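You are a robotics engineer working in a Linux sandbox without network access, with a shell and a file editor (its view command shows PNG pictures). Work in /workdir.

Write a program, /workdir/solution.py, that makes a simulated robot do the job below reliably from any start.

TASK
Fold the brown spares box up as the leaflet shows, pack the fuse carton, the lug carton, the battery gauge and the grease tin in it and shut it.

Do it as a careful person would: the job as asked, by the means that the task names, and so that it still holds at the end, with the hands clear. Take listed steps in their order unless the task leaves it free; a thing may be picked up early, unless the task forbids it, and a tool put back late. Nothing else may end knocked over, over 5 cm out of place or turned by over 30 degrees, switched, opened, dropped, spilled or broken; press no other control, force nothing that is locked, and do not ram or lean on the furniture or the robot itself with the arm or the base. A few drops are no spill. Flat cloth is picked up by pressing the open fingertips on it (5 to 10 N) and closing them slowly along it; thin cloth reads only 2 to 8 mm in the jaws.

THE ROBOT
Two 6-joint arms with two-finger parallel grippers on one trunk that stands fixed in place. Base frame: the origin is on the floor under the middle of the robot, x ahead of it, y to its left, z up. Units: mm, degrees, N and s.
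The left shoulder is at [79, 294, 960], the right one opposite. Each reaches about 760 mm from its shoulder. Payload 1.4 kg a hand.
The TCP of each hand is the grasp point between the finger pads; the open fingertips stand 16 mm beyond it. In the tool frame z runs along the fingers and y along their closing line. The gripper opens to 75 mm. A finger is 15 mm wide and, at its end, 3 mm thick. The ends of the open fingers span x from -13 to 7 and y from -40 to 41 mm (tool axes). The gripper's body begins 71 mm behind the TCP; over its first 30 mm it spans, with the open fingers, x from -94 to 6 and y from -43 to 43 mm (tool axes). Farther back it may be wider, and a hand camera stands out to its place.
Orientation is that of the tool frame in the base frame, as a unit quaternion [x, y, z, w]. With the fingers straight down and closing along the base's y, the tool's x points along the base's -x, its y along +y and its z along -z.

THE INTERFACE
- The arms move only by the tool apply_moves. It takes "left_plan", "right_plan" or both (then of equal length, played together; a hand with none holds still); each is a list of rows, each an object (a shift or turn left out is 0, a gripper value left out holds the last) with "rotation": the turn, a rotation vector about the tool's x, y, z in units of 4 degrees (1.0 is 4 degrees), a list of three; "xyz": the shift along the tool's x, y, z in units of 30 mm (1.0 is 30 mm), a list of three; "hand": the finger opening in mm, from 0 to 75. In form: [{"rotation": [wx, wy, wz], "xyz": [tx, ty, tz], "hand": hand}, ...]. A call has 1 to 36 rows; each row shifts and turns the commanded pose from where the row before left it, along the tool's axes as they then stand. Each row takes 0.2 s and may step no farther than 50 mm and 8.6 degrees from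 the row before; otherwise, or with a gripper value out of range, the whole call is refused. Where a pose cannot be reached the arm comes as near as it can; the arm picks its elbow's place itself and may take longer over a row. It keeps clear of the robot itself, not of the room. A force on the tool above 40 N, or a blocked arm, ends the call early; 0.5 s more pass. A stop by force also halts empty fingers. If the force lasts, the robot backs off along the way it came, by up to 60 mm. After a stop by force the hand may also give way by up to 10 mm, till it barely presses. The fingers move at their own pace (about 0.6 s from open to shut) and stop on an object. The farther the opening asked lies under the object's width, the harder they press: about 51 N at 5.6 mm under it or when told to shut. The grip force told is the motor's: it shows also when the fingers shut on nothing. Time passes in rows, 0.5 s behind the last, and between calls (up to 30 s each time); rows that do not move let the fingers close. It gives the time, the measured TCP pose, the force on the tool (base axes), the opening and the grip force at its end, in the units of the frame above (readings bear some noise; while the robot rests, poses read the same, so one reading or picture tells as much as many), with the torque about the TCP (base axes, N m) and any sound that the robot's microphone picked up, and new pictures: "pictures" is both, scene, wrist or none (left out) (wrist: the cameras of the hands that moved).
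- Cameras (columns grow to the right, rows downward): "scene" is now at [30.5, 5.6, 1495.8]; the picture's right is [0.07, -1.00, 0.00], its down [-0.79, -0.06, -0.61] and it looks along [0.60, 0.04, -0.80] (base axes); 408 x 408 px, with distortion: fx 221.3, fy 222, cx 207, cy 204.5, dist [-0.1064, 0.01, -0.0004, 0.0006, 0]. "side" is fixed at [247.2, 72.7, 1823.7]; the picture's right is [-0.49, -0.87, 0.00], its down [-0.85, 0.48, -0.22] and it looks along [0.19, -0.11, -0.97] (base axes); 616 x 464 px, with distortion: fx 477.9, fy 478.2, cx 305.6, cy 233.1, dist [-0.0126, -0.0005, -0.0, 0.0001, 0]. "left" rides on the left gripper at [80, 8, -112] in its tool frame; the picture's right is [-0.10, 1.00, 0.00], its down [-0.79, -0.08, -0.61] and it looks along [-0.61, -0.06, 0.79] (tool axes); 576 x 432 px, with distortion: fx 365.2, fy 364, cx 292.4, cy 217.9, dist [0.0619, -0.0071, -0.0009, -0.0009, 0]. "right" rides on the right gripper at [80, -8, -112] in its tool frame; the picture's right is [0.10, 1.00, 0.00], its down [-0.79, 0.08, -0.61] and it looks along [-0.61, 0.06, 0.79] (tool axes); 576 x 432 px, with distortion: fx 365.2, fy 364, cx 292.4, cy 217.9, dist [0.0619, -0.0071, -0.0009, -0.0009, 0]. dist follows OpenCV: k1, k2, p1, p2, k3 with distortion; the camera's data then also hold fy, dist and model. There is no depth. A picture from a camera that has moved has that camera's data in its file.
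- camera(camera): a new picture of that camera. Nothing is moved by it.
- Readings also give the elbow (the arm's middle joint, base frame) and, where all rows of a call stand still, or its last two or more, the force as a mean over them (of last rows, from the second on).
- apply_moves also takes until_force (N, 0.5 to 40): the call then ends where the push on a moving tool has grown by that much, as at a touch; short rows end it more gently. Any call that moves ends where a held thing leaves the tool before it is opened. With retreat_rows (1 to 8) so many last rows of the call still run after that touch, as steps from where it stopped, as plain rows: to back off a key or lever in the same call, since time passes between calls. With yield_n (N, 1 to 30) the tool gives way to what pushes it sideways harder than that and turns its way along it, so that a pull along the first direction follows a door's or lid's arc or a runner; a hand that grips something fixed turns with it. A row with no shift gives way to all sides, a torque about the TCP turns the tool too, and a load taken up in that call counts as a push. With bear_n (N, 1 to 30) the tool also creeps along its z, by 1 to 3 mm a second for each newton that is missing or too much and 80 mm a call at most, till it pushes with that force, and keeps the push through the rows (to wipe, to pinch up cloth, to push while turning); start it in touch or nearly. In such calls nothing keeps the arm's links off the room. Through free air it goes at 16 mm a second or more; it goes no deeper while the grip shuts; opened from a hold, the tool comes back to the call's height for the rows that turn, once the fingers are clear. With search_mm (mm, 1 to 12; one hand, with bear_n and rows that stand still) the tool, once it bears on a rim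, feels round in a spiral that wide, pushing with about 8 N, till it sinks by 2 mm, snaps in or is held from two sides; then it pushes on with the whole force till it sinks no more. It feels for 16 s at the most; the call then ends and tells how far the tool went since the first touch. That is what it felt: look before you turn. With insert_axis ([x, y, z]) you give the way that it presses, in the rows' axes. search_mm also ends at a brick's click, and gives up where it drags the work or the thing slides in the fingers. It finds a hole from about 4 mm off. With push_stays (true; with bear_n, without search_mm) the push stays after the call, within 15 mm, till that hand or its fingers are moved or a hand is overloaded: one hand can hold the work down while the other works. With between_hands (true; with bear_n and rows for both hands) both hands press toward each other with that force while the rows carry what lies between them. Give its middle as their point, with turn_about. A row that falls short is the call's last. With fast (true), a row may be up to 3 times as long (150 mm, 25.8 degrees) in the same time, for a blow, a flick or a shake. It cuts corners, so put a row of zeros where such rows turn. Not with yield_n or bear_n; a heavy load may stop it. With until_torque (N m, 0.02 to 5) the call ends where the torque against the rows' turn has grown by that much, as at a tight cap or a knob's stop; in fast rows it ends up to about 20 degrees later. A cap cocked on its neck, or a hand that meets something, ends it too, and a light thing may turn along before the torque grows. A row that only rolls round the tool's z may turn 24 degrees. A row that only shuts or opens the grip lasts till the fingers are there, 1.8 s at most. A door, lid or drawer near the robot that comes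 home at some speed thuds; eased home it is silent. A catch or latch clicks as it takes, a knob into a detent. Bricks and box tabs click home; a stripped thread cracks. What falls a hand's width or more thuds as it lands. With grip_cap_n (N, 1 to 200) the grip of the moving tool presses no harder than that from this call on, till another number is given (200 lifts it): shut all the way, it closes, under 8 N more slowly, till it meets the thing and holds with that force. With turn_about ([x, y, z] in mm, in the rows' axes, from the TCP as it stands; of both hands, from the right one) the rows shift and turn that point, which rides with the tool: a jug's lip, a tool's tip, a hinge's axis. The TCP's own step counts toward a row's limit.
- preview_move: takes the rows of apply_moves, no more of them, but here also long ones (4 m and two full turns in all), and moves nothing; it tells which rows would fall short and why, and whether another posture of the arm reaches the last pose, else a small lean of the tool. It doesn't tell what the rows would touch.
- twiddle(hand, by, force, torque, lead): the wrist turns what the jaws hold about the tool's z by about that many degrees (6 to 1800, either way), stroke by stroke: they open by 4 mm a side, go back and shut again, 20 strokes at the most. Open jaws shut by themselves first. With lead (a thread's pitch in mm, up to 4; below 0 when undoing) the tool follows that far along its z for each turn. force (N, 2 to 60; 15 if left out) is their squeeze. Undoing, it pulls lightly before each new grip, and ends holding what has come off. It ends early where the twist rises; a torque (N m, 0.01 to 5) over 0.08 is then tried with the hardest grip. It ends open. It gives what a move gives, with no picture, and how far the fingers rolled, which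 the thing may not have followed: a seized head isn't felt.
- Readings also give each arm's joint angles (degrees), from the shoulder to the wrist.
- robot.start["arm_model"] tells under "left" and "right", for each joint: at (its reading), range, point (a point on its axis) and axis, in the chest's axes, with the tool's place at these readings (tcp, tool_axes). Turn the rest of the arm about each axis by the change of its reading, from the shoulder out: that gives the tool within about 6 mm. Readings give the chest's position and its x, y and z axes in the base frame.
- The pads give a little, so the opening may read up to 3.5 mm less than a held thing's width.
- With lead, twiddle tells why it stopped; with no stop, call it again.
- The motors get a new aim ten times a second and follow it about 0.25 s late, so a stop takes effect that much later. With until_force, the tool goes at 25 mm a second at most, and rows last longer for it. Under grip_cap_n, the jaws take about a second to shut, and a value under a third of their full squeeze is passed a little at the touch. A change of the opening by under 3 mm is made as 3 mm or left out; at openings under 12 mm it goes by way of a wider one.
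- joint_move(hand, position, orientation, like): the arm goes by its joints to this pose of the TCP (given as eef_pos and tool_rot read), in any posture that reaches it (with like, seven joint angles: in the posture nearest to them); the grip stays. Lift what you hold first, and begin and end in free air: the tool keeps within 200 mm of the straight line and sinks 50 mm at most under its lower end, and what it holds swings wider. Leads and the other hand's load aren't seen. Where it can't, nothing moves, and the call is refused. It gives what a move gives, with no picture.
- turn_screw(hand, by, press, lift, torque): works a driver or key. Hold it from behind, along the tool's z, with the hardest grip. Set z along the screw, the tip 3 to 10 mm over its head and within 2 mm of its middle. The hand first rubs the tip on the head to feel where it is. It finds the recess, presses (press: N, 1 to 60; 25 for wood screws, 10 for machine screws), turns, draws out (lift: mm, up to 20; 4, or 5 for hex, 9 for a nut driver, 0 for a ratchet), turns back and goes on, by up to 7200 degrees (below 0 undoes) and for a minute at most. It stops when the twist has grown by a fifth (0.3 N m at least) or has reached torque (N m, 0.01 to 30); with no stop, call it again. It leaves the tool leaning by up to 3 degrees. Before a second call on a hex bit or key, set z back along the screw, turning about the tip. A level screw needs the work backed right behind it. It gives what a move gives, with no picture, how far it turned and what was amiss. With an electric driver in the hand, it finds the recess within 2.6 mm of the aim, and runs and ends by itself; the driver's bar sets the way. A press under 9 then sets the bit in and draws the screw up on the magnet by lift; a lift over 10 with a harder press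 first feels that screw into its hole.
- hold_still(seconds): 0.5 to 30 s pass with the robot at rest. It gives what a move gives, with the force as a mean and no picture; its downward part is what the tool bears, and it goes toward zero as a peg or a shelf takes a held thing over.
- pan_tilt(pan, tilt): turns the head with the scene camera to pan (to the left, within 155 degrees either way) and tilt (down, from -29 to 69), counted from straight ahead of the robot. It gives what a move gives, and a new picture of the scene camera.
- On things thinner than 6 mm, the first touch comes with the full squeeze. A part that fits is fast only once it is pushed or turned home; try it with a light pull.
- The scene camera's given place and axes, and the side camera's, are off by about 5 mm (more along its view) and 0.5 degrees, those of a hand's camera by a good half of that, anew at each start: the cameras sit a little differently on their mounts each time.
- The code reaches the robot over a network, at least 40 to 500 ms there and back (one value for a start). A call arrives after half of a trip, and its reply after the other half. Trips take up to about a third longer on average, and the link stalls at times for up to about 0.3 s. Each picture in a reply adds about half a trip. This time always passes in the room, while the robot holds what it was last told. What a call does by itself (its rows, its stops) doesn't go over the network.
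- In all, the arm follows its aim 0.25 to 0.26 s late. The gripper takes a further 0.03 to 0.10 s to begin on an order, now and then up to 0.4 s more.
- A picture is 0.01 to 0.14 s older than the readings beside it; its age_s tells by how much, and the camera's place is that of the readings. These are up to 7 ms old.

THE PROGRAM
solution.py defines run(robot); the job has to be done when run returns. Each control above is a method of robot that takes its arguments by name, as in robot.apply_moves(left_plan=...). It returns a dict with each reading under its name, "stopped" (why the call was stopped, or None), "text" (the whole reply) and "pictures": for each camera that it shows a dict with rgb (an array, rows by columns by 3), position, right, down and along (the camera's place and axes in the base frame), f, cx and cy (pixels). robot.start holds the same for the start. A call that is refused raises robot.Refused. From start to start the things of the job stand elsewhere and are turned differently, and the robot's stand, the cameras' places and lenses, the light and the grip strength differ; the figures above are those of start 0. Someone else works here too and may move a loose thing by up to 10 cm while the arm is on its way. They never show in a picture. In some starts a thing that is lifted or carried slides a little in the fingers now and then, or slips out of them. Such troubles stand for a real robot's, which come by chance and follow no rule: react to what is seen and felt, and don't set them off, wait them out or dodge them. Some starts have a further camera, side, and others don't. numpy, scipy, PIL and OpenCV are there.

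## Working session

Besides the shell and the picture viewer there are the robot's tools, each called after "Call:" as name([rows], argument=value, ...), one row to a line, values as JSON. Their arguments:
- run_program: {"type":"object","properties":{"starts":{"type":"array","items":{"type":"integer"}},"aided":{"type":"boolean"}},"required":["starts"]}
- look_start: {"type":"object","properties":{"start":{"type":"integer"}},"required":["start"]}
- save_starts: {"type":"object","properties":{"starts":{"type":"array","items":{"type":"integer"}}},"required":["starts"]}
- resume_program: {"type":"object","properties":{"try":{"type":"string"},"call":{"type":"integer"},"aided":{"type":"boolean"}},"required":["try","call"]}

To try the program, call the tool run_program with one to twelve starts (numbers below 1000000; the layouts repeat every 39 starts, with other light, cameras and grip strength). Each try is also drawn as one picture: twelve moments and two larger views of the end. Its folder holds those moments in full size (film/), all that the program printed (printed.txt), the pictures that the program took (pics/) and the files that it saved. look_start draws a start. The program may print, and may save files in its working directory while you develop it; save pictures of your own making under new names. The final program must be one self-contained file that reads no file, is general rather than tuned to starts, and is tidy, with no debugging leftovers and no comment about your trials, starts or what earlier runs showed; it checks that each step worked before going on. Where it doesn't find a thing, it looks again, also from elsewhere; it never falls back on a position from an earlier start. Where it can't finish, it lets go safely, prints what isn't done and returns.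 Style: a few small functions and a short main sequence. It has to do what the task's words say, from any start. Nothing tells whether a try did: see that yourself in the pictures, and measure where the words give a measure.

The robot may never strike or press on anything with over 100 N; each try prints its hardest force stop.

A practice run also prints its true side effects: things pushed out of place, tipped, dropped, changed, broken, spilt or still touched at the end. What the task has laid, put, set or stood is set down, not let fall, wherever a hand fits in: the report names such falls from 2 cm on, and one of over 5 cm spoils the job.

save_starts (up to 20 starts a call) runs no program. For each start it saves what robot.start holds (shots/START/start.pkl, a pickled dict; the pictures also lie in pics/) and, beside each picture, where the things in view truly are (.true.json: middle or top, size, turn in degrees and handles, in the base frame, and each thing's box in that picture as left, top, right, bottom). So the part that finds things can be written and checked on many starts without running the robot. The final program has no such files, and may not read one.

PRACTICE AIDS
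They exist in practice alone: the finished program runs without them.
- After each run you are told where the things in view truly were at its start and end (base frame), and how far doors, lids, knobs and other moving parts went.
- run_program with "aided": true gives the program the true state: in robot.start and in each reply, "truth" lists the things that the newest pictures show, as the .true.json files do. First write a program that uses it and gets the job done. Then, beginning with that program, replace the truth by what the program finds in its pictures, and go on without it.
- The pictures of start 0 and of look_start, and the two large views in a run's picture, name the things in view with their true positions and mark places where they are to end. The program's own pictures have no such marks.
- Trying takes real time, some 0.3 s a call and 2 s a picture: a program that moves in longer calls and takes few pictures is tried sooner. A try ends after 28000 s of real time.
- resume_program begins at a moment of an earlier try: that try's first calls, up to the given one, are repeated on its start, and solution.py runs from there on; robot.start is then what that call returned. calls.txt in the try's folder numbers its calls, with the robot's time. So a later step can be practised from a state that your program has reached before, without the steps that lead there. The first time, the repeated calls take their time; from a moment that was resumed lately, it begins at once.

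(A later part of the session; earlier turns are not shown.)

```bash
cd /workdir && cat src/i_fold.py
```

```text
# ---------------------------------------------------------------- the folds

def crease_line(box, name, along):
    """A point of a panel's crease, the crease's axis, and the way out from it over the flat blank."""
    parent, hinge, axis, _ = PANELS[name]
    return box.at(*(hinge + along * axis), parent), box.way(*axis, parent), box.way(*cross(EZ, axis), parent)


def astride(out, outer, tilt, roll):
    """Fingers down and closing along out, with this finger outermost; tilted along the crease and rolled about it."""
    return turned(roll * cross(out, EZ)) @ turned(-tilt * out) @ frame(-EZ, outer * cross(EZ, out))


class Pinch(Task):
    """Start a flat panel's fold: one fingertip presses beside the crease, the other's pad rolls the edge up."""
    inset, squeeze, press, roll, ease, learning, tries = 5, 20, 14, 49, 0, .8, 14

    def __init__(self, name, width, goal, shift, after=()):
        self.name, self.width, self.goal, self.after, self.result = name, width, goal, after, {name: goal}
        self.ways = [(.1 * abs(along), (along, outer)) for along in (0, shift, -shift) for outer in (1, -1)]
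        self.touches = [n for n in PANELS if name in lineage(n)] + lineage(name)

    def __str__(self):
        return 'lifting the ' + title(self.name)

    def done(self, box):
        return box.angles[self.name] >= self.goal - self.ease * len(self.tried)

    def step(self, box, way, roll, opening, inset, lift=0, inner=0, outer=0, moment=0):
        along, finger = way
        point, axis, out = crease_line(box, self.name, along)
        tip = point - inset * out + (HALF + lift) * EZ
        step = with_tip(tip, astride(out, finger, 0, roll), opening, -finger)
        return step.pushing(-inner * EZ, tip, moment * axis).pushing(-outer * EZ, step.tip(finger))

    def hover(self, box, way):
        return self.step(box, way, -3, 75, 14, 60)

    def path(self, box, way):
        return [self.hover(box, way), self.step(box, way, -4, self.width + self.inset + 4, self.inset, 0, self.press, 3),
                self.step(box, way, self.roll, self.width, 0, 0, self.press, 0, .25)]

    def footing(self, way):
        point, _, out = crease_line(Box(0, 0, 0), self.name, way[0])
        return [(point + d * out)[:2] for d in (-20, self.width + 10)]

    def do(self, world, arm, way, _):
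        box = approach(world, arm, self.hover(world.box, way))
        rest, (point, axis, out) = box.angles[self.name], crease_line(box, self.name, way[0])
        first, span = self.inset + self.learning * arm.creep * (rest < 26), self.width * cosd(rest)
        opening, roll = span + first + 3.5, self.roll if rest < 26 else 30
        at, level, d, press = partial(self.step, box, way), -np.degrees(np.arcsin(3 / opening)), first, self.press

        def inset():
            return np.clip((point - arm.pose().tip(-way[1])) @ out, -5, 20)
        arm.go(at(level, opening, d, 30), at(level, opening, d, 8), pace=15)
        d += first - inset()
        arm.go(at(level, opening, d, 5), at(level, opening, d), at(level, opening, d, 0, press / 2, press / 2 - 1), pace=4)
        level += turn_of(arm.pose().R @ arm.step.R.T) @ axis
        d, lift = inset(), (arm.pose().tip(-way[1]) - arm.step.tip(-way[1]))[2]
        arm.go(at(level, opening, d, lift, press - 1, 3), pace=4)
        arm.grip = self.squeeze
        arm.go(*[at(level, span - 1.5 + d, d, lift, press - 1, 3)] * 3, pace=3)
        d, width = inset(), arm.width
        if self.learning and rest < 10:
            arm.creep = np.clip(arm.creep + np.clip(span - 1.5 - width, -4, 6), -4, 12)
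        arm.go(at(level + 2, width, d, lift, press, 0, .12), at(roll, width, d, lift, press, 0, .25), pace=80)
        print(' w%.0f>%.0f d%.0f>%.0f' % (width, arm.width, d, inset()), end='')  #DEV
        d = inset()
        arm.go(at(roll / 2, arm.width, d, lift, 8), pace=25)
        arm.grip = 0
        arm.go(at(roll / 2, opening + 4, d, lift, 2), at(10, opening + 4, d, 20), pace=8)
        arm.go(self.hover(box, way), pace=20)


class TopPinch(Pinch):
    """The fingertip keeps off the narrow wall top, or the inner wall's crease would give; the hand rolls between the ears."""
    inset, squeeze, press, roll, ease, learning = 9, 15, 16, 42, .8, 0

    def __init__(self, ears, behind):
        super().__init__('top', 53.3, 17, 0, ears)
        self.behind = behind
        self.ways, self.touches = [(0, (24, -1)), (0, (-24, 1))], self.touches + [ear.name for ear in ears]


class Twist(Task):
    """Take a panel by its faces and fold it far past square, since the card springs back."""

    def __init__(self, name, goal=0, after=()):
        self.name, self.goal, self.after, self.result = name, goal, after, {name: 87}
        self.touches = [n for n in PANELS if name in lineage(n)]

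    def __str__(self):
        return 'folding the ' + title(self.name)

    def done(self, box):
        return box.angles[self.name] >= self.goal - 2.5 * len(self.tried)

    def step(self, box, way, angle, opening, back=0):
        tip, lean, finger = way
        box, z = box.bent({self.name: angle}), turned(lean * EZ) @ cross(PANELS[self.name][2], EZ)
        R = frame(box.way(*z, self.name), finger * box.way(*cross(EZ, z), self.name))
        return with_tip(box.at(*tip, HALF, self.name) - back * R[:, 2], R, opening)

    def check_grip(self, arm):
        arm.wait()
        if arm.width < .8:
            raise Trouble('the fingers missed the ' + title(self.name))


class Handle(Twist):
    """A raised panel that hinges on one lying on the table; pushing down on the crease keeps that one there."""

    def __init__(self, name, goal=0, after=()):
        super().__init__(name, goal, after)
        _, hinge, axis, outline = PANELS[name]
        self.out = cross(EZ, axis)
        self.width = ((outline - hinge) @ self.out).max()
        depth = max(19, self.width - 27)
        self.ways = [(.1 * abs(lean) + .05 * abs(along), ((hinge + along * axis + depth * self.out)[:2], lean, finger))
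                     for along in (0, 30, -30) for lean in (0, 15, -15, 30, -30, 45, -45) for finger in (1, -1)]

    def loaded(self, box, way, angle, moment=0, down=8):
        point, axis, _ = crease_line(box, self.name, 0)
        step = self.step(box, way, angle, 3)
        return step.pushing(-down * EZ, point + axis * ((step.tip() - point) @ axis), moment * axis)

    def path(self, box, way):
        return [self.step(box, way, 82, 55, 45), self.step(box, way, 82, 55), self.loaded(box, way, 87, 0, 3)]

    def footing(self, way):
        return [way[0] - 20 * self.out[:2]]

    def take(self, world, arm, way):
        box = approach(world, arm, self.step(world.box, way, 82, 55, 45))
        rest, out = box.angles[self.name], crease_line(box, self.name, 0)[2]
        shift = out * max(0, self.width * cosd(rest) - 21) - EZ * np.interp(rest, (35, 60), (7, 0))
        arm.go(*(step.but(shift) for step in Handle.path(self, box, way)[:2]))
        arm.grip = 30
        arm.go(self.loaded(box, way, 87, 0, 3), pace=4)
        arm.grip = 200
        self.check_grip(arm)
        return box

    def leave(self, world, arm, way, box):
        arm.grip, world.box = 0, box
        arm.go(self.step(box, way, 89, 55))
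        arm.go(self.step(box, way, 85, 55, 45))


class Wall(Handle):
    def __init__(self, name, goal, after, moment, seconds):
        super().__init__(name, goal, after)
        self.turns, self.seconds = ((120, .15), (135, .2), (148, .3), (155, moment)), seconds
        self.result.update({ear: -28 for ear in PANELS if PANELS[ear][0] == name})

    def path(self, box, way):
        return super().path(box, way)[::2] + [self.loaded(box, way, *turn) for turn in (self.turns[0], self.turns[-1])]

    def footing(self, way):
        return [way[0] - d * self.out[:2] for d in (10, 140)]

    def do(self, world, arm, way, _):
        box = self.take(world, arm, way)
        arm.go(*(self.loaded(box, way, *turn) for turn in self.turns), pace=8)
        world.robot.hold_still(seconds=self.seconds)
        arm.go(self.loaded(box, way, 120, 0, 5), self.loaded(box, way, 90, 0, 3))
        self.leave(world, arm, way, box)


def best_tow(world, arms, tips, shift, items=None):
    """An arm, its step and the shift, to pull a thing along with a fingertip on one of these points; or None."""
    found = []
    for arm in arms:
        steps, room, cost = presses(world, arm, world.box, tips, 7, items)
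        room = least(room, *(arm_room(world, arm, steps.but(shift + up * EZ), items=items) for up in (0, 60)))
        found += [(room[k] - cost[k], arm, steps[k], shift) for k in np.argsort(cost - room)[:1] if room[k] > ENOUGH]
    return max(found, key=lambda option: option[0])[1:] if found else None


def tow(world, *grips):
    for arm, step, _ in grips:
        press_down(world, arm, step)
    play({arm: [step.but(part * shift).pushing(step.force + 3.3 * unit(shift)) for part in np.linspace(.1, 1, 6)]
          for arm, step, shift in grips}, 8)
    for arm, _, _ in grips:
        lift_off(arm)
    park(world, *world.arms)


def towing(world, place):
    """A move that pulls the box to a place: with one fingertip, or with one of each hand if it is to turn; or None."""
    box, end = world.box, world.box.moved(*place)
    if end.yaw == box.yaw:
        grip = best_tow(world, world.arms, box.spots([(0, 45), (30, 45), (-30, 45)]), end.t - box.t)
        return grip and partial(tow, world, grip)
    for arms, ys in itertools.product((world.arms, world.arms[::-1]), ((-50, 220), (-50, 160), (10, 240))):
        grips = [best_tow(world, [arm], box.spots([(0, y)]), end.at(0, y) - box.at(0, y)) for arm, y in zip(arms, ys)]
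        if all(grips) and 'lid' in box.flat():
            (_, a, a_shift), (_, b, b_shift) = grips
            if all(apart(arms[0], a.but(part * a_shift), arms[1], b.but(part * b_shift)) > 20 for part in (0, .5, 1)):
                return partial(tow, world, *grips)


def handles(box):
    """The sides that stand high enough to be taken by their faces; the hand keeps off ears that are folded in."""
    found = [Handle(('side', s)) for s in (1, -1) if box.angles['side', s] >= 35]
    for handle in found:
        handle.touches = [name for name in handle.touches if name == handle.name or box.angles[name] < 45]
    return found


def slide(world, handle, arm, way, path):
    """Slide the box along a path by a raised side; where it catches, draw it back and bear down harder, once."""
    world.before = {name: world.box.angles[name] for name in (handle.name, ('back ear', handle.name[1]))}
    box = handle.take(world, arm, way).bent({handle.name: max(45, world.before[handle.name])})
    boxes, k = [box.moved(*p) for p in path + np.linspace(vec(*box.place) - path[0], 0, len(path))], 0

    def follows(a, b, down):
        drag = (.3 + .5 * down + .3 * len(world.packed)) * unit(b.t - a.t)
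        arm.go(handle.loaded(b, way, 89, 0, down).pushing(drag), pace=18)
        print(' s%.0f/%.0f' % (norm(arm.pose().tip() - arm.step.tip()), norm(turn_of(arm.pose().R @ arm.step.R.T))), end='')  #DEV
        return norm(arm.pose().tip() - arm.step.tip()) < 27 and norm(turn_of(arm.pose().R @ arm.step.R.T)) < 9
    for down in (3, 6):
        while k + 1 < len(boxes) and follows(boxes[k], boxes[k + 1], down):
            k += 1
        if k + 1 < len(boxes):
            caught, k, world.heading = boxes[k + 1], max(k - 1, 0), []
            follows(caught, boxes[k], down)
    arm.go(handle.loaded(boxes[k], way, 89, 0, 1))
    handle.leave(world, arm, way, boxes[k])
    park(world, arm)


def sliding(world, path):
    """A move that takes the box as far along a path as one grip allows, and that part of the path; or None."""
    found = []
    for handle in handles(world.box):
        rooms, costs = np.minimum.accumulate(way_rooms(world, handle, path)), handle.costs()
        found += [(n + (rooms[n, i, k] - costs[i, k]) / 50, partial(slide, world, handle, world.arms[i], handle.ways[k][1]), n)
                  for n, i, k in np.argwhere(rooms >= ENOUGH) if n > 1]
    if found:
        _, move, n = max(found, key=lambda option: option[0])
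        return partial(move, path[:n + 1]), path[:n + 1]
    for n, turning in itertools.product(range(len(path) - 1, 0, -2), (True, False)):
        end = vec(*path[n, :2], path[n, 2] if turning and abs(path[n, 2] - path[0, 2]) > 6 else path[0, 2])
        straight = np.linspace(path[0], end, n + 1)
        room = np.minimum(*lying_room(world, straight)[:2])
        move = slide_length(path[0], end) > 20 and room[1:].min() > min(room[0], -15) and towing(world, end)
        if move:
            return move, straight


class Ear(Twist):
    """An ear of a standing side, taken from above while the other hand holds the box down."""
    hold = 12

    def __init__(self, name, goal, after):
        super().__init__(name, goal, after)
        self.s, self.f = name[1], PANELS[name][2][0]
        self.ways = [(.1 * abs(lean - 10) + 4 * (finger < 0),
                      (vec(138 - 16 * cosd(lean), 112 - 16 * sind(lean)) * (self.s, self.f),
                       self.s * self.f * (lean - 90), self.s * self.f * finger))
                     for finger, leans in ((1, (-15, 0, 15, 30, 45)), (-1, (15, 25, 35, 45))) for lean in leans]

    def path(self, box, way):
        if not self.ready():
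            box = box.bent({('side', self.s): 88, self.name: -30})
        rest = box.angles[self.name]
        return [self.step(box, way, *at) for at in ((rest, 30, 40), (rest, 30), (.7 * rest + 46, 3),
                                                    (.3 * rest + 107, 3), (153, 3), (85, 20, 40))]

    def holds(self, box, way):
        return [(x, y) for y in (-self.f * 45, 110, 170, -100, 240) for x in (-60 * self.s, 0, 60 * self.s)
                if y > -70 or 'front' in box.flat()]

    def do(self, world, arm, way, hold):
        box = approach(world, arm, self.path(world.box, way)[0])
        rest, (point, axis, _) = box.angles[self.name], crease_line(box, self.name, 0)
        lever = (point - hold.tip()) * (1, 1, 0)

        def turning(angle, moment):
            force = 1000 * moment * axis[2] * cross(lever, EZ) / (lever @ lever)
            return self.step(box, way, angle, 3).pushing(force, point, moment * axis)
        arm.go(*self.path(box, way)[:2])
        arm.grip = 200
        arm.go(turning(rest, 0))
        self.check_grip(arm)
        arm.go(*(turning(angle, .08) for angle in np.linspace(rest, 153, 14)[1:]), turning(153, .25), pace=10)
        world.robot.hold_still(seconds=10)
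        arm.go(*(turning(angle, 0) for angle in (136, 119, 102, 85)))
        arm.grip = 0
        arm.go(self.step(box, way, 85, 20))
        arm.go(self.step(box, way, 85, 20, 40))
```

```bash
cd /workdir && cat src/m_work.py src/n_start.py src/z_main.py
```

```text
# ---------------------------------------------------------------- the job

class World:
    """The robot, and what it knows of the things before it."""

    def __init__(self, robot):
        self.robot, self.arms = robot, [Arm(robot, side) for side in ROOTS]
        for arm in self.arms:
            arm.pair = self.arms
        self.gains = self.head = self.table = self.box = self.free = None
        self.items, self.packed, self.heading, self.before, self.rng = {}, set(), [], {}, np.random.default_rng(0)

    def other(self, arm):
        return self.arms[arm is self.arms[0]]

    def view(self, arm=None):
        """A new picture of a hand's camera, or else the head's, with the arms blanked out."""
        view = HandView(arm) if arm else View(shoot(self.robot, 'scene'), self.gains)
        view.table_edge = self.table.edge
        if self.head and not arm:
            view.R, view.t = self.head
        for other in self.arms:
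            if other is not arm:
                view.hide(other.balls(other.pose()))
        return view

    def views(self):
        return [self.view()] + [self.view(arm) for arm in self.arms]

    def more_views(self):
        """Pictures from hands held over the box."""
        views = []
        for arm in self.arms:
            for step in viewpoints(self, arm, 3):
                travel(self, arm, step)
                views.append(self.view(arm))
            park(self, arm)
        return views

    def survey(self):
        """Find the box, its folds and the items anew, with the arms parked."""
        views = self.views()
        box = find_box(views, self.table, self.box, self.before) or find_box(self.views(), self.table, self.box, self.before)
        if not box:
            raise Trouble('the box cannot be made out')
        self.box, self.before = box, {}
        for name in [name for name in ITEMS if name not in self.packed]:
            last = self.items.get(name)
            item = find_item(views, self.table, name, last) or last or find_item(self.more_views(), self.table, name, last)
            if not item:
                raise Trouble('the %s is nowhere to be seen' % name)
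            self.items[name] = item
            if Pack(self, name, []).holds_already(item):
                self.packed.add(self.items.pop(name).name)
        self.free = free_cells(views[0], self.table, self.item_balls())

    def look(self, arm):
        """The box's place as a hand close to it sees it."""
        raised = {name: 2 for name, angle in self.box.angles.items() if abs(angle) > 3}
        seen = fit_box([self.view(arm)], self.box, (2.5, .6), (1, .2), raised, (24, 16, 10, 6, 4, 3))
        if agrees(seen):
            self.box = self.box.moved(*seen.place)
        elif not agrees(fit_box([self.view()], self.box, (1, .3), (1, .1), reaches=(2, 2))):
            raise Trouble('the box is not where it was')
        return self.box

    def look_at(self, arm, item):
        """Where a loose item lies, as the hand over it sees it; an arm at full stretch may misjudge its own height."""
        view = HandView(arm)
        seen, fit = item.fitted(view, 24, 45)
        if fit < .7:
            options = [Item(item.name, *item.place, TABLE + dz).fitted(view, 24, 45) for dz in (-4, 4, -8, 8, -12, 12)]
            options += [(seen, fit), spot_item(view, item.name, norm(GRID[..., :2] - item.place[:2]) < 150)]
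            seen, fit = max(options, key=lambda option: option[1] - .015 * abs(option[0].floor - TABLE))
        print(' look_at', (seen.place - item.place).round(), seen.floor, '%.2f' % fit, end='')  #DEV
        if fit < .55:
            del self.items[item.name]
            raise Trouble('the %s is not where it was' % item.name)
        place = seen.x, seen.y, item.yaw + wrap(2 * (seen.yaw - item.yaw)) / 2 * (not item.round)
        self.items[item.name] = Item(item.name, *place)
        return Item(item.name, *place, seen.floor)

    def item_balls(self):
        return np.array([(item.x, item.y, TABLE - 8, 46) for item in self.items.values()]).reshape(-1, 4)


def go_home(world):
    """From the start's posture, straight to where the arms are parked."""
    paths = {arm: np.linspace(arm.angles(arm.step), arm.angles(arm.home), 9)[1:] for arm in world.arms}
    play({arm: [Step(*chain(arm.root, q)[:2], 75) for q in path] for arm, path in paths.items()}, 32)


def let_go(world):
    """Put back what is carried, open the hands, lift them clear and park them."""
    for arm in world.arms:
        if arm.taken:
            with suppress(Trouble):
                put_down(world, arm, *arm.taken)
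            arm.taken = None
        if norm(arm.step.p - arm.home.p) > 10:
            arm.grip, opening = 0, min(75, arm.width + 16 * (arm.width > 1))
            for distance, pace in ((0, 12), (25, 12), (25, 30)):
                with suppress(Trouble):
                    arm.go(arm.step.back(distance).but(.4 * distance * EZ, opening), pace=pace)
    park(world, *world.arms)


def perform(world, task, i, k, hold):
    arm, holder = world.arms[i], world.arms[1 - i]
    world.heading, task.tried = [], task.tried + ((i, k),)
    world.before = {name: world.box.angles[name] for name in task.result}
    if hold:
        press_down(world, holder, hold)
    task.do(world, arm, task.ways[k][1], hold)
    world.box = world.box.bent(task.result)
    park(world, arm)
    if holder.step.force.any():
        lift_off(holder)
    park(world, holder)


def moves(world, tasks):
    """What could be done next, best first: a task that is due, or moving a thing so that one can be done."""
    due, start = [task for task in tasks if task.ready()], vec(*world.box.place)
    for task in due:
        plan = best_plan(world, world.box, task, ENOUGH)
        yield plan and partial(perform, world, task, *plan)
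    for task in due:
        if isinstance(task, Pack) and task.awkward(world.items[task.name]):
            yield clearing(world, world.items[task.name], start[None])
    routes, shoves = Routes(world), []
    kept = [1] if world.heading and 25 < routes.far[1] < np.inf else []
    for k in itertools.chain(kept, itertools.islice(good_places(world, tasks, routes), 14)):
        path = routes.path(k)
        move, part = sliding(world, path) or (None, None)
        if move:
            rooms = lying_room(world, part)[2]
            blocking = list(itertools.compress(world.items.values(), (rooms[1:] < 0).any(0) | (rooms[-1] < 40)))
            world.heading = [path[-1]] if blocking or len(part) < len(path) else []
            yield clearing(world, blocking[0], path[::-2]) if blocking else move
            shoves.append(move)
    world.heading = []
    yield from shoves


def unfinished(world, tasks):
    """The tasks that are neither seen to be done nor overtaken by a later one that is."""
    for task in reversed(tasks):
        task.finished = task.done(world.box) or any(later.finished for later in tasks if task in later.after)
    return [task for task in tasks if not task.finished]


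def advance(world, tasks):
    """Look, and do the next thing that is due; gives whether there was one."""
    world.survey()
    pending = unfinished(world, tasks)
    if not pending or any(len(task.tried) >= task.tries for task in pending):
        return False
    move = next(filter(None, moves(world, pending)), None)
    if not move:
        raise Trouble('the arms cannot reach for ' + str(pending[0]))
    note(world, move)  #DEV
    move()
    return True


def work(world, tasks):
    """Go on till nothing is left to do; what goes wrong is looked at and tried anew."""
    troubles = 0
    for _ in range(120):
        try:
            if not advance(world, tasks):
                return
        except Trouble as trouble:
            troubles += 1
            if troubles > 12:
                raise
            print('Trying again:', trouble)
            let_go(world)
def find_blank(world):
    """Find the flat blank in the head's picture, and set that camera's pose by it."""
    for _ in range(3):
        world.head = None
        view = world.view()
        rough = locate(view, world.table, Box(400, 0, 0), range(-180, 180, 3))
        world.box = fit_box([view], rough, (10, 3), (5, .5), reaches=(8, 6, 4, 3, 3))
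        world.head = view.R, view.t
        if agrees(world.box) and world.box.support > 120:
            return
    raise Trouble('the blank is not to be seen')


def prepare(world):
    """Find the table, the blank and the items, and learn where the arms truly are."""
    picture = shoot(world.robot, 'scene')
    world.gains = white_balance(picture)
    world.table = Table(View(picture, world.gains))
    find_blank(world)
    view = world.view()
    world.items = {name: item for name in ITEMS for item in [find_item([view], world.table, name, None)] if item}
    for arm in world.arms:
        arm.gains = white_balance(shoot(world.robot, arm.side))
        for _ in range(3):
            lay = vec(*world.box.place)
            misfit = calibrate(world, arm)
            world.box = find_box([world.view()], world.table, world.box, {}) or world.box
            if misfit < 1.5 and slide_length(lay, vec(*world.box.place)) < 6:
                break
        else:
            raise Trouble('the %s arm could not be calibrated' % arm.side)
def run(robot):
    world = World(robot)
    tasks = all_tasks(world)
    try:
        go_home(world)
        prepare(world)
        work(world, tasks)
    except Exception as trouble:
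        print('Stopped:', trouble)
    try:
        let_go(world)
    except Trouble as trouble:
        print('The arms could not be parked:', trouble)
    left = [str(task) for task in tasks if not task.finished]
    print('Not done: ' + ', '.join(left) if left else 'The box is folded, packed and shut.')
```

```bash
cd /workdir && cat src/j_roll.py
```

```text
class Push(Task):
    """Push panels up and over with one fingertip, while the other hand holds the base down.

    A row is the fingertip's place (inward from the base's crease, up), the hand's outward lean, its opening,
    and its force (inward, up)."""
    ways = [(.15 * abs(tilt) + .1 * abs(x), (x, outer, tilt))
            for x in (0, 25, -25) for outer in (1, -1) for tilt in (0, 15, -15)]

    def step(self, box, way, inward, up, lean, opening=0, push=0, rise=0):
        x, outer, tilt = way
        out, tip = box.way(0, self.end), box.at(x, self.end * (76.5 - inward), up)
        return with_tip(tip, astride(out, outer, tilt, -lean), opening, -outer).pushing(rise * EZ - push * out, tip)


def slope(angle):
    """A direction (inward, up), counted from straight out over the flat blank."""
    return vec(-cosd(angle), sind(angle))


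def springy(rest):
    """By how many degrees a crease gives before it takes a new set."""
    return .56 * rest + 17


def crease_moment(rest, angle):
    """In N mm, for one of the long creases."""
    return 240 * np.clip((angle - rest) / springy(rest), 0, 1)


class Roll(Push):
    """The front wall goes up, and its top and the inner wall over the ears, till the tabs click home."""
    hold, end, result = 15, -1, {'front': 90, 'top': 81, 'inner': 99, ('front ear', 1): 90, ('front ear', -1): 90}
    touches = 'base', *result
    # the angles of front wall, top and inner wall; the fingertip's depth past the edge, the lean and the opening
    RISE = (12, 0, 0, 18, 25, 0), (30, 0, 0, 19, 25, 0), (50, 0, 0, 19, 22, 10), (70, 0, 0, 18, 18, 30), (86, 0, 0, 17, 14, 44)
    OVER = ((90, 42, 10, 14, 12, 48), (90, 55, 13, 14, 10, 48), (90, 69, 16, 14, 10, 48),
            (89, 84, 18, 13, 8, 48), (88, 90, 31, 12, 4, 44), (88, 90, 48, 11, -2, 44))

    def __init__(self, after):
        self.after = after

    def __str__(self):
        return 'rolling the front wall over'

    def done(self, box):
        return box.angles['front'] > 80 and box.angles['top'] + box.angles['inner'] > 120

    def row(self, rests, front, top, inner, depth, lean, opening):
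        knee = 48.2 * slope(front)
        edge = knee + 6.7 * slope(front + top) + 46.6 * slope(front + top + inner)
        face = max(front + top + inner, 99 - lean)
        tip = edge - depth * slope(face) - 3 * slope(face + 90)
        levers = np.array([(-y, x) for x, y in (tip if face > 99 - lean else edge) - np.array([(0, 0), knee])])
        against_ears = np.interp(top + inner, (85, 120), (40, 0))
        force = np.linalg.solve(-levers, (crease_moment(rests[0], front) + against_ears, crease_moment(rests[1], top)))
        return tip[0], max(4, tip[1] + HALF), lean, opening, *force

    def rows(self, box):
        rests = vec(*(box.angles[name] for name in ('front', 'top', 'inner'))) if self.ready() else vec(0, 19, 0)
        inward, up = self.row(rests, *np.maximum(rests, (0, 10, 0)), 18, 25, 0)[:2]
        rows = [(inward - 20, up + 45, 25), (inward - 20, up + 6, 25), (inward - 18, up, 25), (inward, up, 25, 0, .7)]
        for state in [state for state in self.RISE if state[0] > rests[0]] + list(self.OVER):
            share = min(.65, .43 + rests[1] / 90, crease_moment(rests[0], state[0]) / 260)
            loaded = np.minimum(rests + springy(rests) * share * vec(0, 1, .8), 90)
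            rows.append(self.row(rests, *np.maximum(state[:3], loaded), *state[3:]))
        return rows

    def path(self, box, way):
        rows = self.rows(box)
        return [self.step(box, way, *row) for row in rows[:1] + rows[:1:-2][::-1] + [(10, 17, -22, 18, 3, -12), (12, 75, 0, 35)]]

    def footing(self, way):
        return [(way[0], y) for y in (-200, 0, 70)]

    def holds(self, box, way):
        return [(way[0] + x, y) for y in (25, 45) for x in (0, 25, -25)]

    def do(self, world, arm, way, hold):
        box = approach(world, arm, self.path(world.box, way)[0])
        rows, world.before = self.rows(box), {'front': 51, 'top': 48, 'inner': 8}

        def go(*rows, pace=6):
            """Gives how much too high the fingertip ends."""
            arm.go(*(self.step(box, way, *row) for row in rows), pace=pace)
            rprobe(world, arm, box, way)  #DEV
            return (arm.pose().tip(-way[1]) - arm.step.tip(-way[1]))[2]
        go(rows[1], pace=15)
        if go(*rows[2:-5]) < -13 or go(*rows[-5:]) > 12:
            world.box = box.bent({'front': 48, 'top': 20, 'inner': 2})
            raise Trouble('the inner wall did not go over the ears')
        arm.clicked = False
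        for _ in range(6):
            with suppress(Trouble):
                world.other(arm).go(hold)
                self.click(arm, go)
            arm.grip = 0
            if arm.clicked:
                world.before = {}
                break
        go((12, 17, -20, 35))
        go((12, 75, 0, 35), pace=12)

    def click(self, arm, go):
        """Squeeze the inner wall up to the front wall, then roll the fingers so that its tabs go down into the base."""
        go((12, 19, -16, 28, 2, -2))
        arm.grip = 50
        go(*[(10, 19, -16, 15, 3, -1)] * 3, (10, 19, 2, 15, 3, -1), pace=14)
        if arm.width < 14 and not arm.clicked:
            up = 17 + np.clip(go((10, 17, -10, 15, 3, -4)) - 2, 0, 10)
            go((10, up, -10, 15, 3, -12), (10, up, -22, 18, 3, -12), pace=4)
            for arm.grip in (25, 14):
                go(*[(10, up, -22, 18, 3, -12)] * 3)


class Lift(Handle):
    """Raise the lid off the table by its flap."""
    hold = 10

    def __init__(self, after):
        super().__init__('flap', 0, after)
        self.touches, self.result = ['flap'], {'back': 19, 'lid': 0, 'flap': 46}

    def __str__(self):
        return 'raising the lid'

    def done(self, box):
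        return box.angles['back'] + box.angles['lid'] > 14

    def raised(self, box, way, angle, force=1.5, flap=60, moment=0):
        box = box.bent({'back': .85 * angle, 'lid': .15 * angle})
        return self.step(box, way, flap, 3).pushing(force * box.way(0, 0, 1, 'lid'), moment=moment * box.way(1, 0))

    def path(self, box, way):
        return super().path(box, way)[::2] + [self.raised(box, way, angle) for angle in (35, 66)]

    def holds(self, box, way):
        return [(x, y) for y in (30, 0, 55) for x in (0, 45, -45)]

    def do(self, world, arm, way, hold):
        box = self.take(world, arm, way)
        arm.go(*(self.raised(box, way, angle) for angle in np.linspace(6, 66, 11)), pace=10)
        if box.angles['flap'] > 56:
            arm.go(self.raised(box, way, 64, 2.3, 22, -.22), pace=6)
        arm.go(*(self.raised(box, way, angle, 0, 52) for angle in (54, 42, 30)))
        arm.grip = 0
        arm.go(arm.step.but(opening=55))
        arm.go(arm.step.back(45))


def by_ridge(back, lid, angle, along):
    """A fingertip's place (inward, up) against a face that leaves the ridge of lid and flap at this angle."""
    return vec(0, HALF) + 48.1 * slope(back) + 143 * slope(back + lid) + along * slope(angle) - 3 * slope(angle + 90)


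class Raise(Push):
    """Push the lid on till the back wall stands."""
    hold, end, expected, farthest, result = 10, 1, (20, 0), 116, {'back': 40, 'lid': 8}
    touches = 'back', 'lid', 'flap'
    # the lid's angle from the table, and the hand's lean
    STATES = (40, 45), (62, 40), (84, 32), (102, 25), (116, 25)

    def __init__(self, after):
        self.after = after

    def __str__(self):
        return 'raising the back wall'

    def done(self, box):
        return box.angles['back'] > 32

    def rests(self, box):
        return vec(box.angles['back'], box.angles['lid']) if self.ready() else vec(*self.expected)

    def creases(self, box, angle):
        """How the back wall and the lid share an angle when the lid is pushed."""
        rests = self.rests(box)
        gives = springy(rests) * (1, .8)
        back = min(90, angle - rests[1] - gives[1] * np.clip((angle - rests.sum()) / gives.sum(), 0, 1))
        return back, angle - back

    def row(self, box, angle, lean, force=0):
        """The fingertip 20 mm under the ridge, pushing square to the lid."""
        tip = by_ridge(*self.creases(box, angle), max(angle, 105 - lean), -20)
        return *tip, lean, 0, *force * slope(max(angle, 50) + 90)

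    def rows(self, box):
        rest = self.rests(box).sum()
        inward, up, lean = self.row(box, rest, np.interp(rest, *zip(*self.STATES)))[:3]
        return [(inward - 55, up + 30, lean), (inward - 30, up, lean), (inward, up, lean, 0, .7, 0)] + [
            self.row(box, *state, 1.6) for state in self.STATES if state[0] > rest + 8]

    def path(self, box, way):
        return [self.step(box, way, *row) for row in self.rows(box)]

    def swept(self, box):
        return box.bent(dict(zip(('back', 'lid'), self.creases(box, self.farthest))))

    def holds(self, box, way):
        return [(x, y) for y in (-10, 2, -22) for x in (0, 40, -40)]

    def push(self, world, arm, way):
        box = approach(world, arm, self.path(world.box, way)[0])
        arm.go(*Raise.path(self, box, way), pace=8)
        return box

    def do(self, world, arm, way, hold):
        box = self.push(world, arm, way)
        arm.go(*(self.step(box, way, *self.row(box, *state)) for state in self.STATES[3:0:-1]))
        arm.go(arm.step.but(box.way(0, 45, 15)))


class Tuck(Push):
    """An upright finger bends the flap of the lowered lid by its edge, till that stands inside the front wall."""
    end, touches, lid, FLAPS = 1, list(PANELS), 152, (30, 60, 74, 86, 97)
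    ways = [(.15 * abs(tilt), (0, outer, tilt)) for outer in (1, -1) for tilt in (0, 15, -15, 30, -30)]

    def at(self, box, way, flap):
        flap = max(flap, box.angles['flap'])
        inward, up = by_ridge(89, self.lid - 89, self.lid + flap, 39.4)
        force = .72 * crease_moment(box.angles['flap'], flap) / 39.4 / max(.5, -sind(self.lid + flap))
        return self.step(box, way, inward, max(up - 22, 58), -6, 0, -force)

    def path(self, box, way):
        steps = [self.at(box, way, flap) for flap in self.FLAPS]
        return [steps[0].but(box.way(0, -30, 40)), steps[0].but(box.way(0, -14))] + steps


class Shut(Raise):
    """Bring the lid down with a fingertip on its middle, and press it home while the other hand tucks the flap in."""
    touches = 'back', 'lid', 'flap', 'top', 'inner', 'front', ('wing', 1), ('wing', -1)
    ways = [way for way in Push.ways if not way[1][0]]
    expected, farthest, held, result, jammed = (40, 7), 125, -5, {'back': 88, 'lid': 93, 'flap': 86}, False
    # the lid's angle, and the force on it (inward, up) that bends its crease from RADIUS off
    DOWN, RADIUS = {116: (3, -1.5), 125: (2.2, -3.5), 140: (1.5, -2.6), Tuck.lid: (1, -2.3)}, 67

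    def __str__(self):
        return 'shutting the lid'

    def done(self, box):
        return box.angles['back'] + box.angles['lid'] > 170 and not self.jammed

    def on_lid(self, box, way, angle, push, rise, radius=RADIUS):
        tip = by_ridge(*self.creases(box, angle), angle, radius - 143)
        return self.step(box, way, *tip, np.interp(angle, (125, 155), (25, 38)), 0, push, rise)

    def lowered(self, box, way, angle, radius=RADIUS):
        load = crease_moment(self.rests(box)[1], self.creases(box, angle)[1]) / 240 * self.RADIUS / radius
        return self.on_lid(box, way, angle, *(load * np.interp(angle, list(self.DOWN), f) for f in zip(*self.DOWN.values())), radius)

    def path(self, box, way):
        return super().path(box, way) + [self.lowered(box, way, angle) for angle in self.DOWN] + [
            self.on_lid(box, way, *row) for row in ((Tuck.lid, 5, -7), (174, 5, -13), (182, 2, -16))]

    def limits(self, world, places):
        return way_rooms(world, Tuck(), places).max(2)[:, ::-1, None]

    def holds(self, box, way):
        return [(x, y, 19) for y in (-24, -36) for x in (-32, 32, -46, 46)]

    def tucking_way(self, world, arm, anchor):
        tuck, i = Tuck(), world.arms.index(arm)
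        near = [apart(arm, stack(tuck.path(world.box, way)), world.other(arm), anchor).min() for _, way in tuck.ways]
        rooms = np.minimum(way_rooms(world, tuck, vec(*world.box.place)[None])[0, i], np.add(near, 12))
        return tuck.ways[np.argmax(rooms - tuck.costs()[i])][1]

    def felt(self, box, arm):
        """The lid's angle by the fingertip on it, and how far that is from the lid's crease."""
        back = self.creases(box, Tuck.lid)[0]
        _, y, z = (arm.pose().tip() - box.bent({'back': back}).at(0, 124.6, HALF, 'back')) @ box.R
        return 180 - np.degrees(np.arctan2(z, -y)), np.clip(np.hypot(y, z), 45, 80)

    def lower(self, world, box, arm, way):
        """Bring the lid to the angle for tucking; the other hand's camera follows the box, which may slide."""
        aim = self.felt(box, arm)[0]
        for _ in range(6):
            world.box = box.bent(dict(zip(('back', 'lid'), self.creases(box, self.felt(box, arm)[0]))))
            box = box.moved(*world.look(world.other(arm)).place)
            angle, radius = self.felt(box, arm)
            probe(world, arm, box, way[1], world.other(arm), vec(angle, radius))  #DEV
            if abs(angle - Tuck.lid) < 4:
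                break
            aim = min(aim + min(15, Tuck.lid - angle), 166)
            arm.go(self.lowered(box, way, aim, radius), pace=6)
        return box, radius

    def tuck(self, box, arm, way, radius, helper, steps):
        """The hands squeeze lid and flap together, and the lid goes down; gives whether the flap's edge went in."""
        trim, start, lag = ZERO, arm.step, arm.pose().tip() - arm.step.tip()

        def squeeze(step, lid, down, further=0):
            force = (step.force + .17 * trim) @ box.R[:, 1]
            play({arm: [lid.but().pushing(box.way(0, -1 - .7 * force, -min(17, down * self.RADIUS / radius + .7 * force)))],
                  helper: [step.but(trim).pushing(step.force + .4 * min(6, down - 3) * EZ)]}, 4)
            slid, high = ((arm.pose().tip() - arm.step.tip() - lag) @ box.R)[1:]
            short = (step.tip() - helper.pose().tip()) @ box.R + (further + slid - np.clip(slid, -2, 3)) * EY
            probe(WORLD, arm, box, way[1], helper, np.r_[short, slid, high, force])  #DEV
            return short, high
        helper.go(*steps[1:3], pace=8)
        for step in steps[3:]:
            trim = trim - (trim @ box.R[:, 1]) * box.R[:, 1] / 2
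            for _ in range(6):
                short, _ = squeeze(step, start, 2.3)
                enough = short[1] < (2 if step is steps[-1] else 7)
                trim = trim + box.way(0, np.clip(short[1], -5, 7 * (not enough)), np.clip(short[2], -5, 5))
                if enough:
                    break
        for k in range(7):
            short, high = squeeze(step, self.on_lid(box, way, 174, 0, 0, radius), 9 + k * .7, k)
            if high < 6 * radius / self.RADIUS:
                play({arm: [self.on_lid(box, way, 174, 2, -10, radius)], helper: [helper.step.but(box.way(0, -8, 4))]}, 5)
                return True
            trim = trim + box.way(0, np.clip(short[1] + 1.2, 0, 6))
        play({arm: [start], helper: [step]}, 4)
        helper.go(*steps[-2:0:-1], pace=8)
        return False

    def do(self, world, arm, way, hold):
        globals()['WORLD'] = world  #DEV
        box, helper = self.push(world, arm, way), world.other(arm)
        arm.go(*(self.lowered(box, way, angle) for angle in (116, 125)), pace=6)
        helper.go(helper.step.but(), pace=4)
        helper.go(helper.step.back(55))
        world.box = self.swept(box)
        helper_way = self.tucking_way(world, helper, self.path(box, way)[-3])
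        travel(world, helper, Tuck().path(box, helper_way)[0])
        for _ in range(2):
            box, radius = self.lower(world, box, arm, way)
            steps = Tuck().path(box, helper_way)
            inside = self.tuck(box, arm, way, radius, helper, steps)
            helper.go(steps[0])
            if inside:
                break
        else:
            park(world, helper)
            arm.go(*(self.lowered(box, way, angle, radius).but() for angle in (140, 125, 116)), pace=8)
            world.box = box.bent({'back': 50, 'lid': 35})
            raise Trouble('the flap did not go in')
        arm.go(*[self.on_lid(box, way, 182, 2, -16, radius)] * 4, pace=4)
        probe(world, arm, box, way[1], helper, vec(*self.felt(box, arm)))  #DEV
        if self.felt(box, arm)[0] < 174:
            self.jammed, self.tries = True, 0
        park(world, helper)
        lift_off(arm)
```

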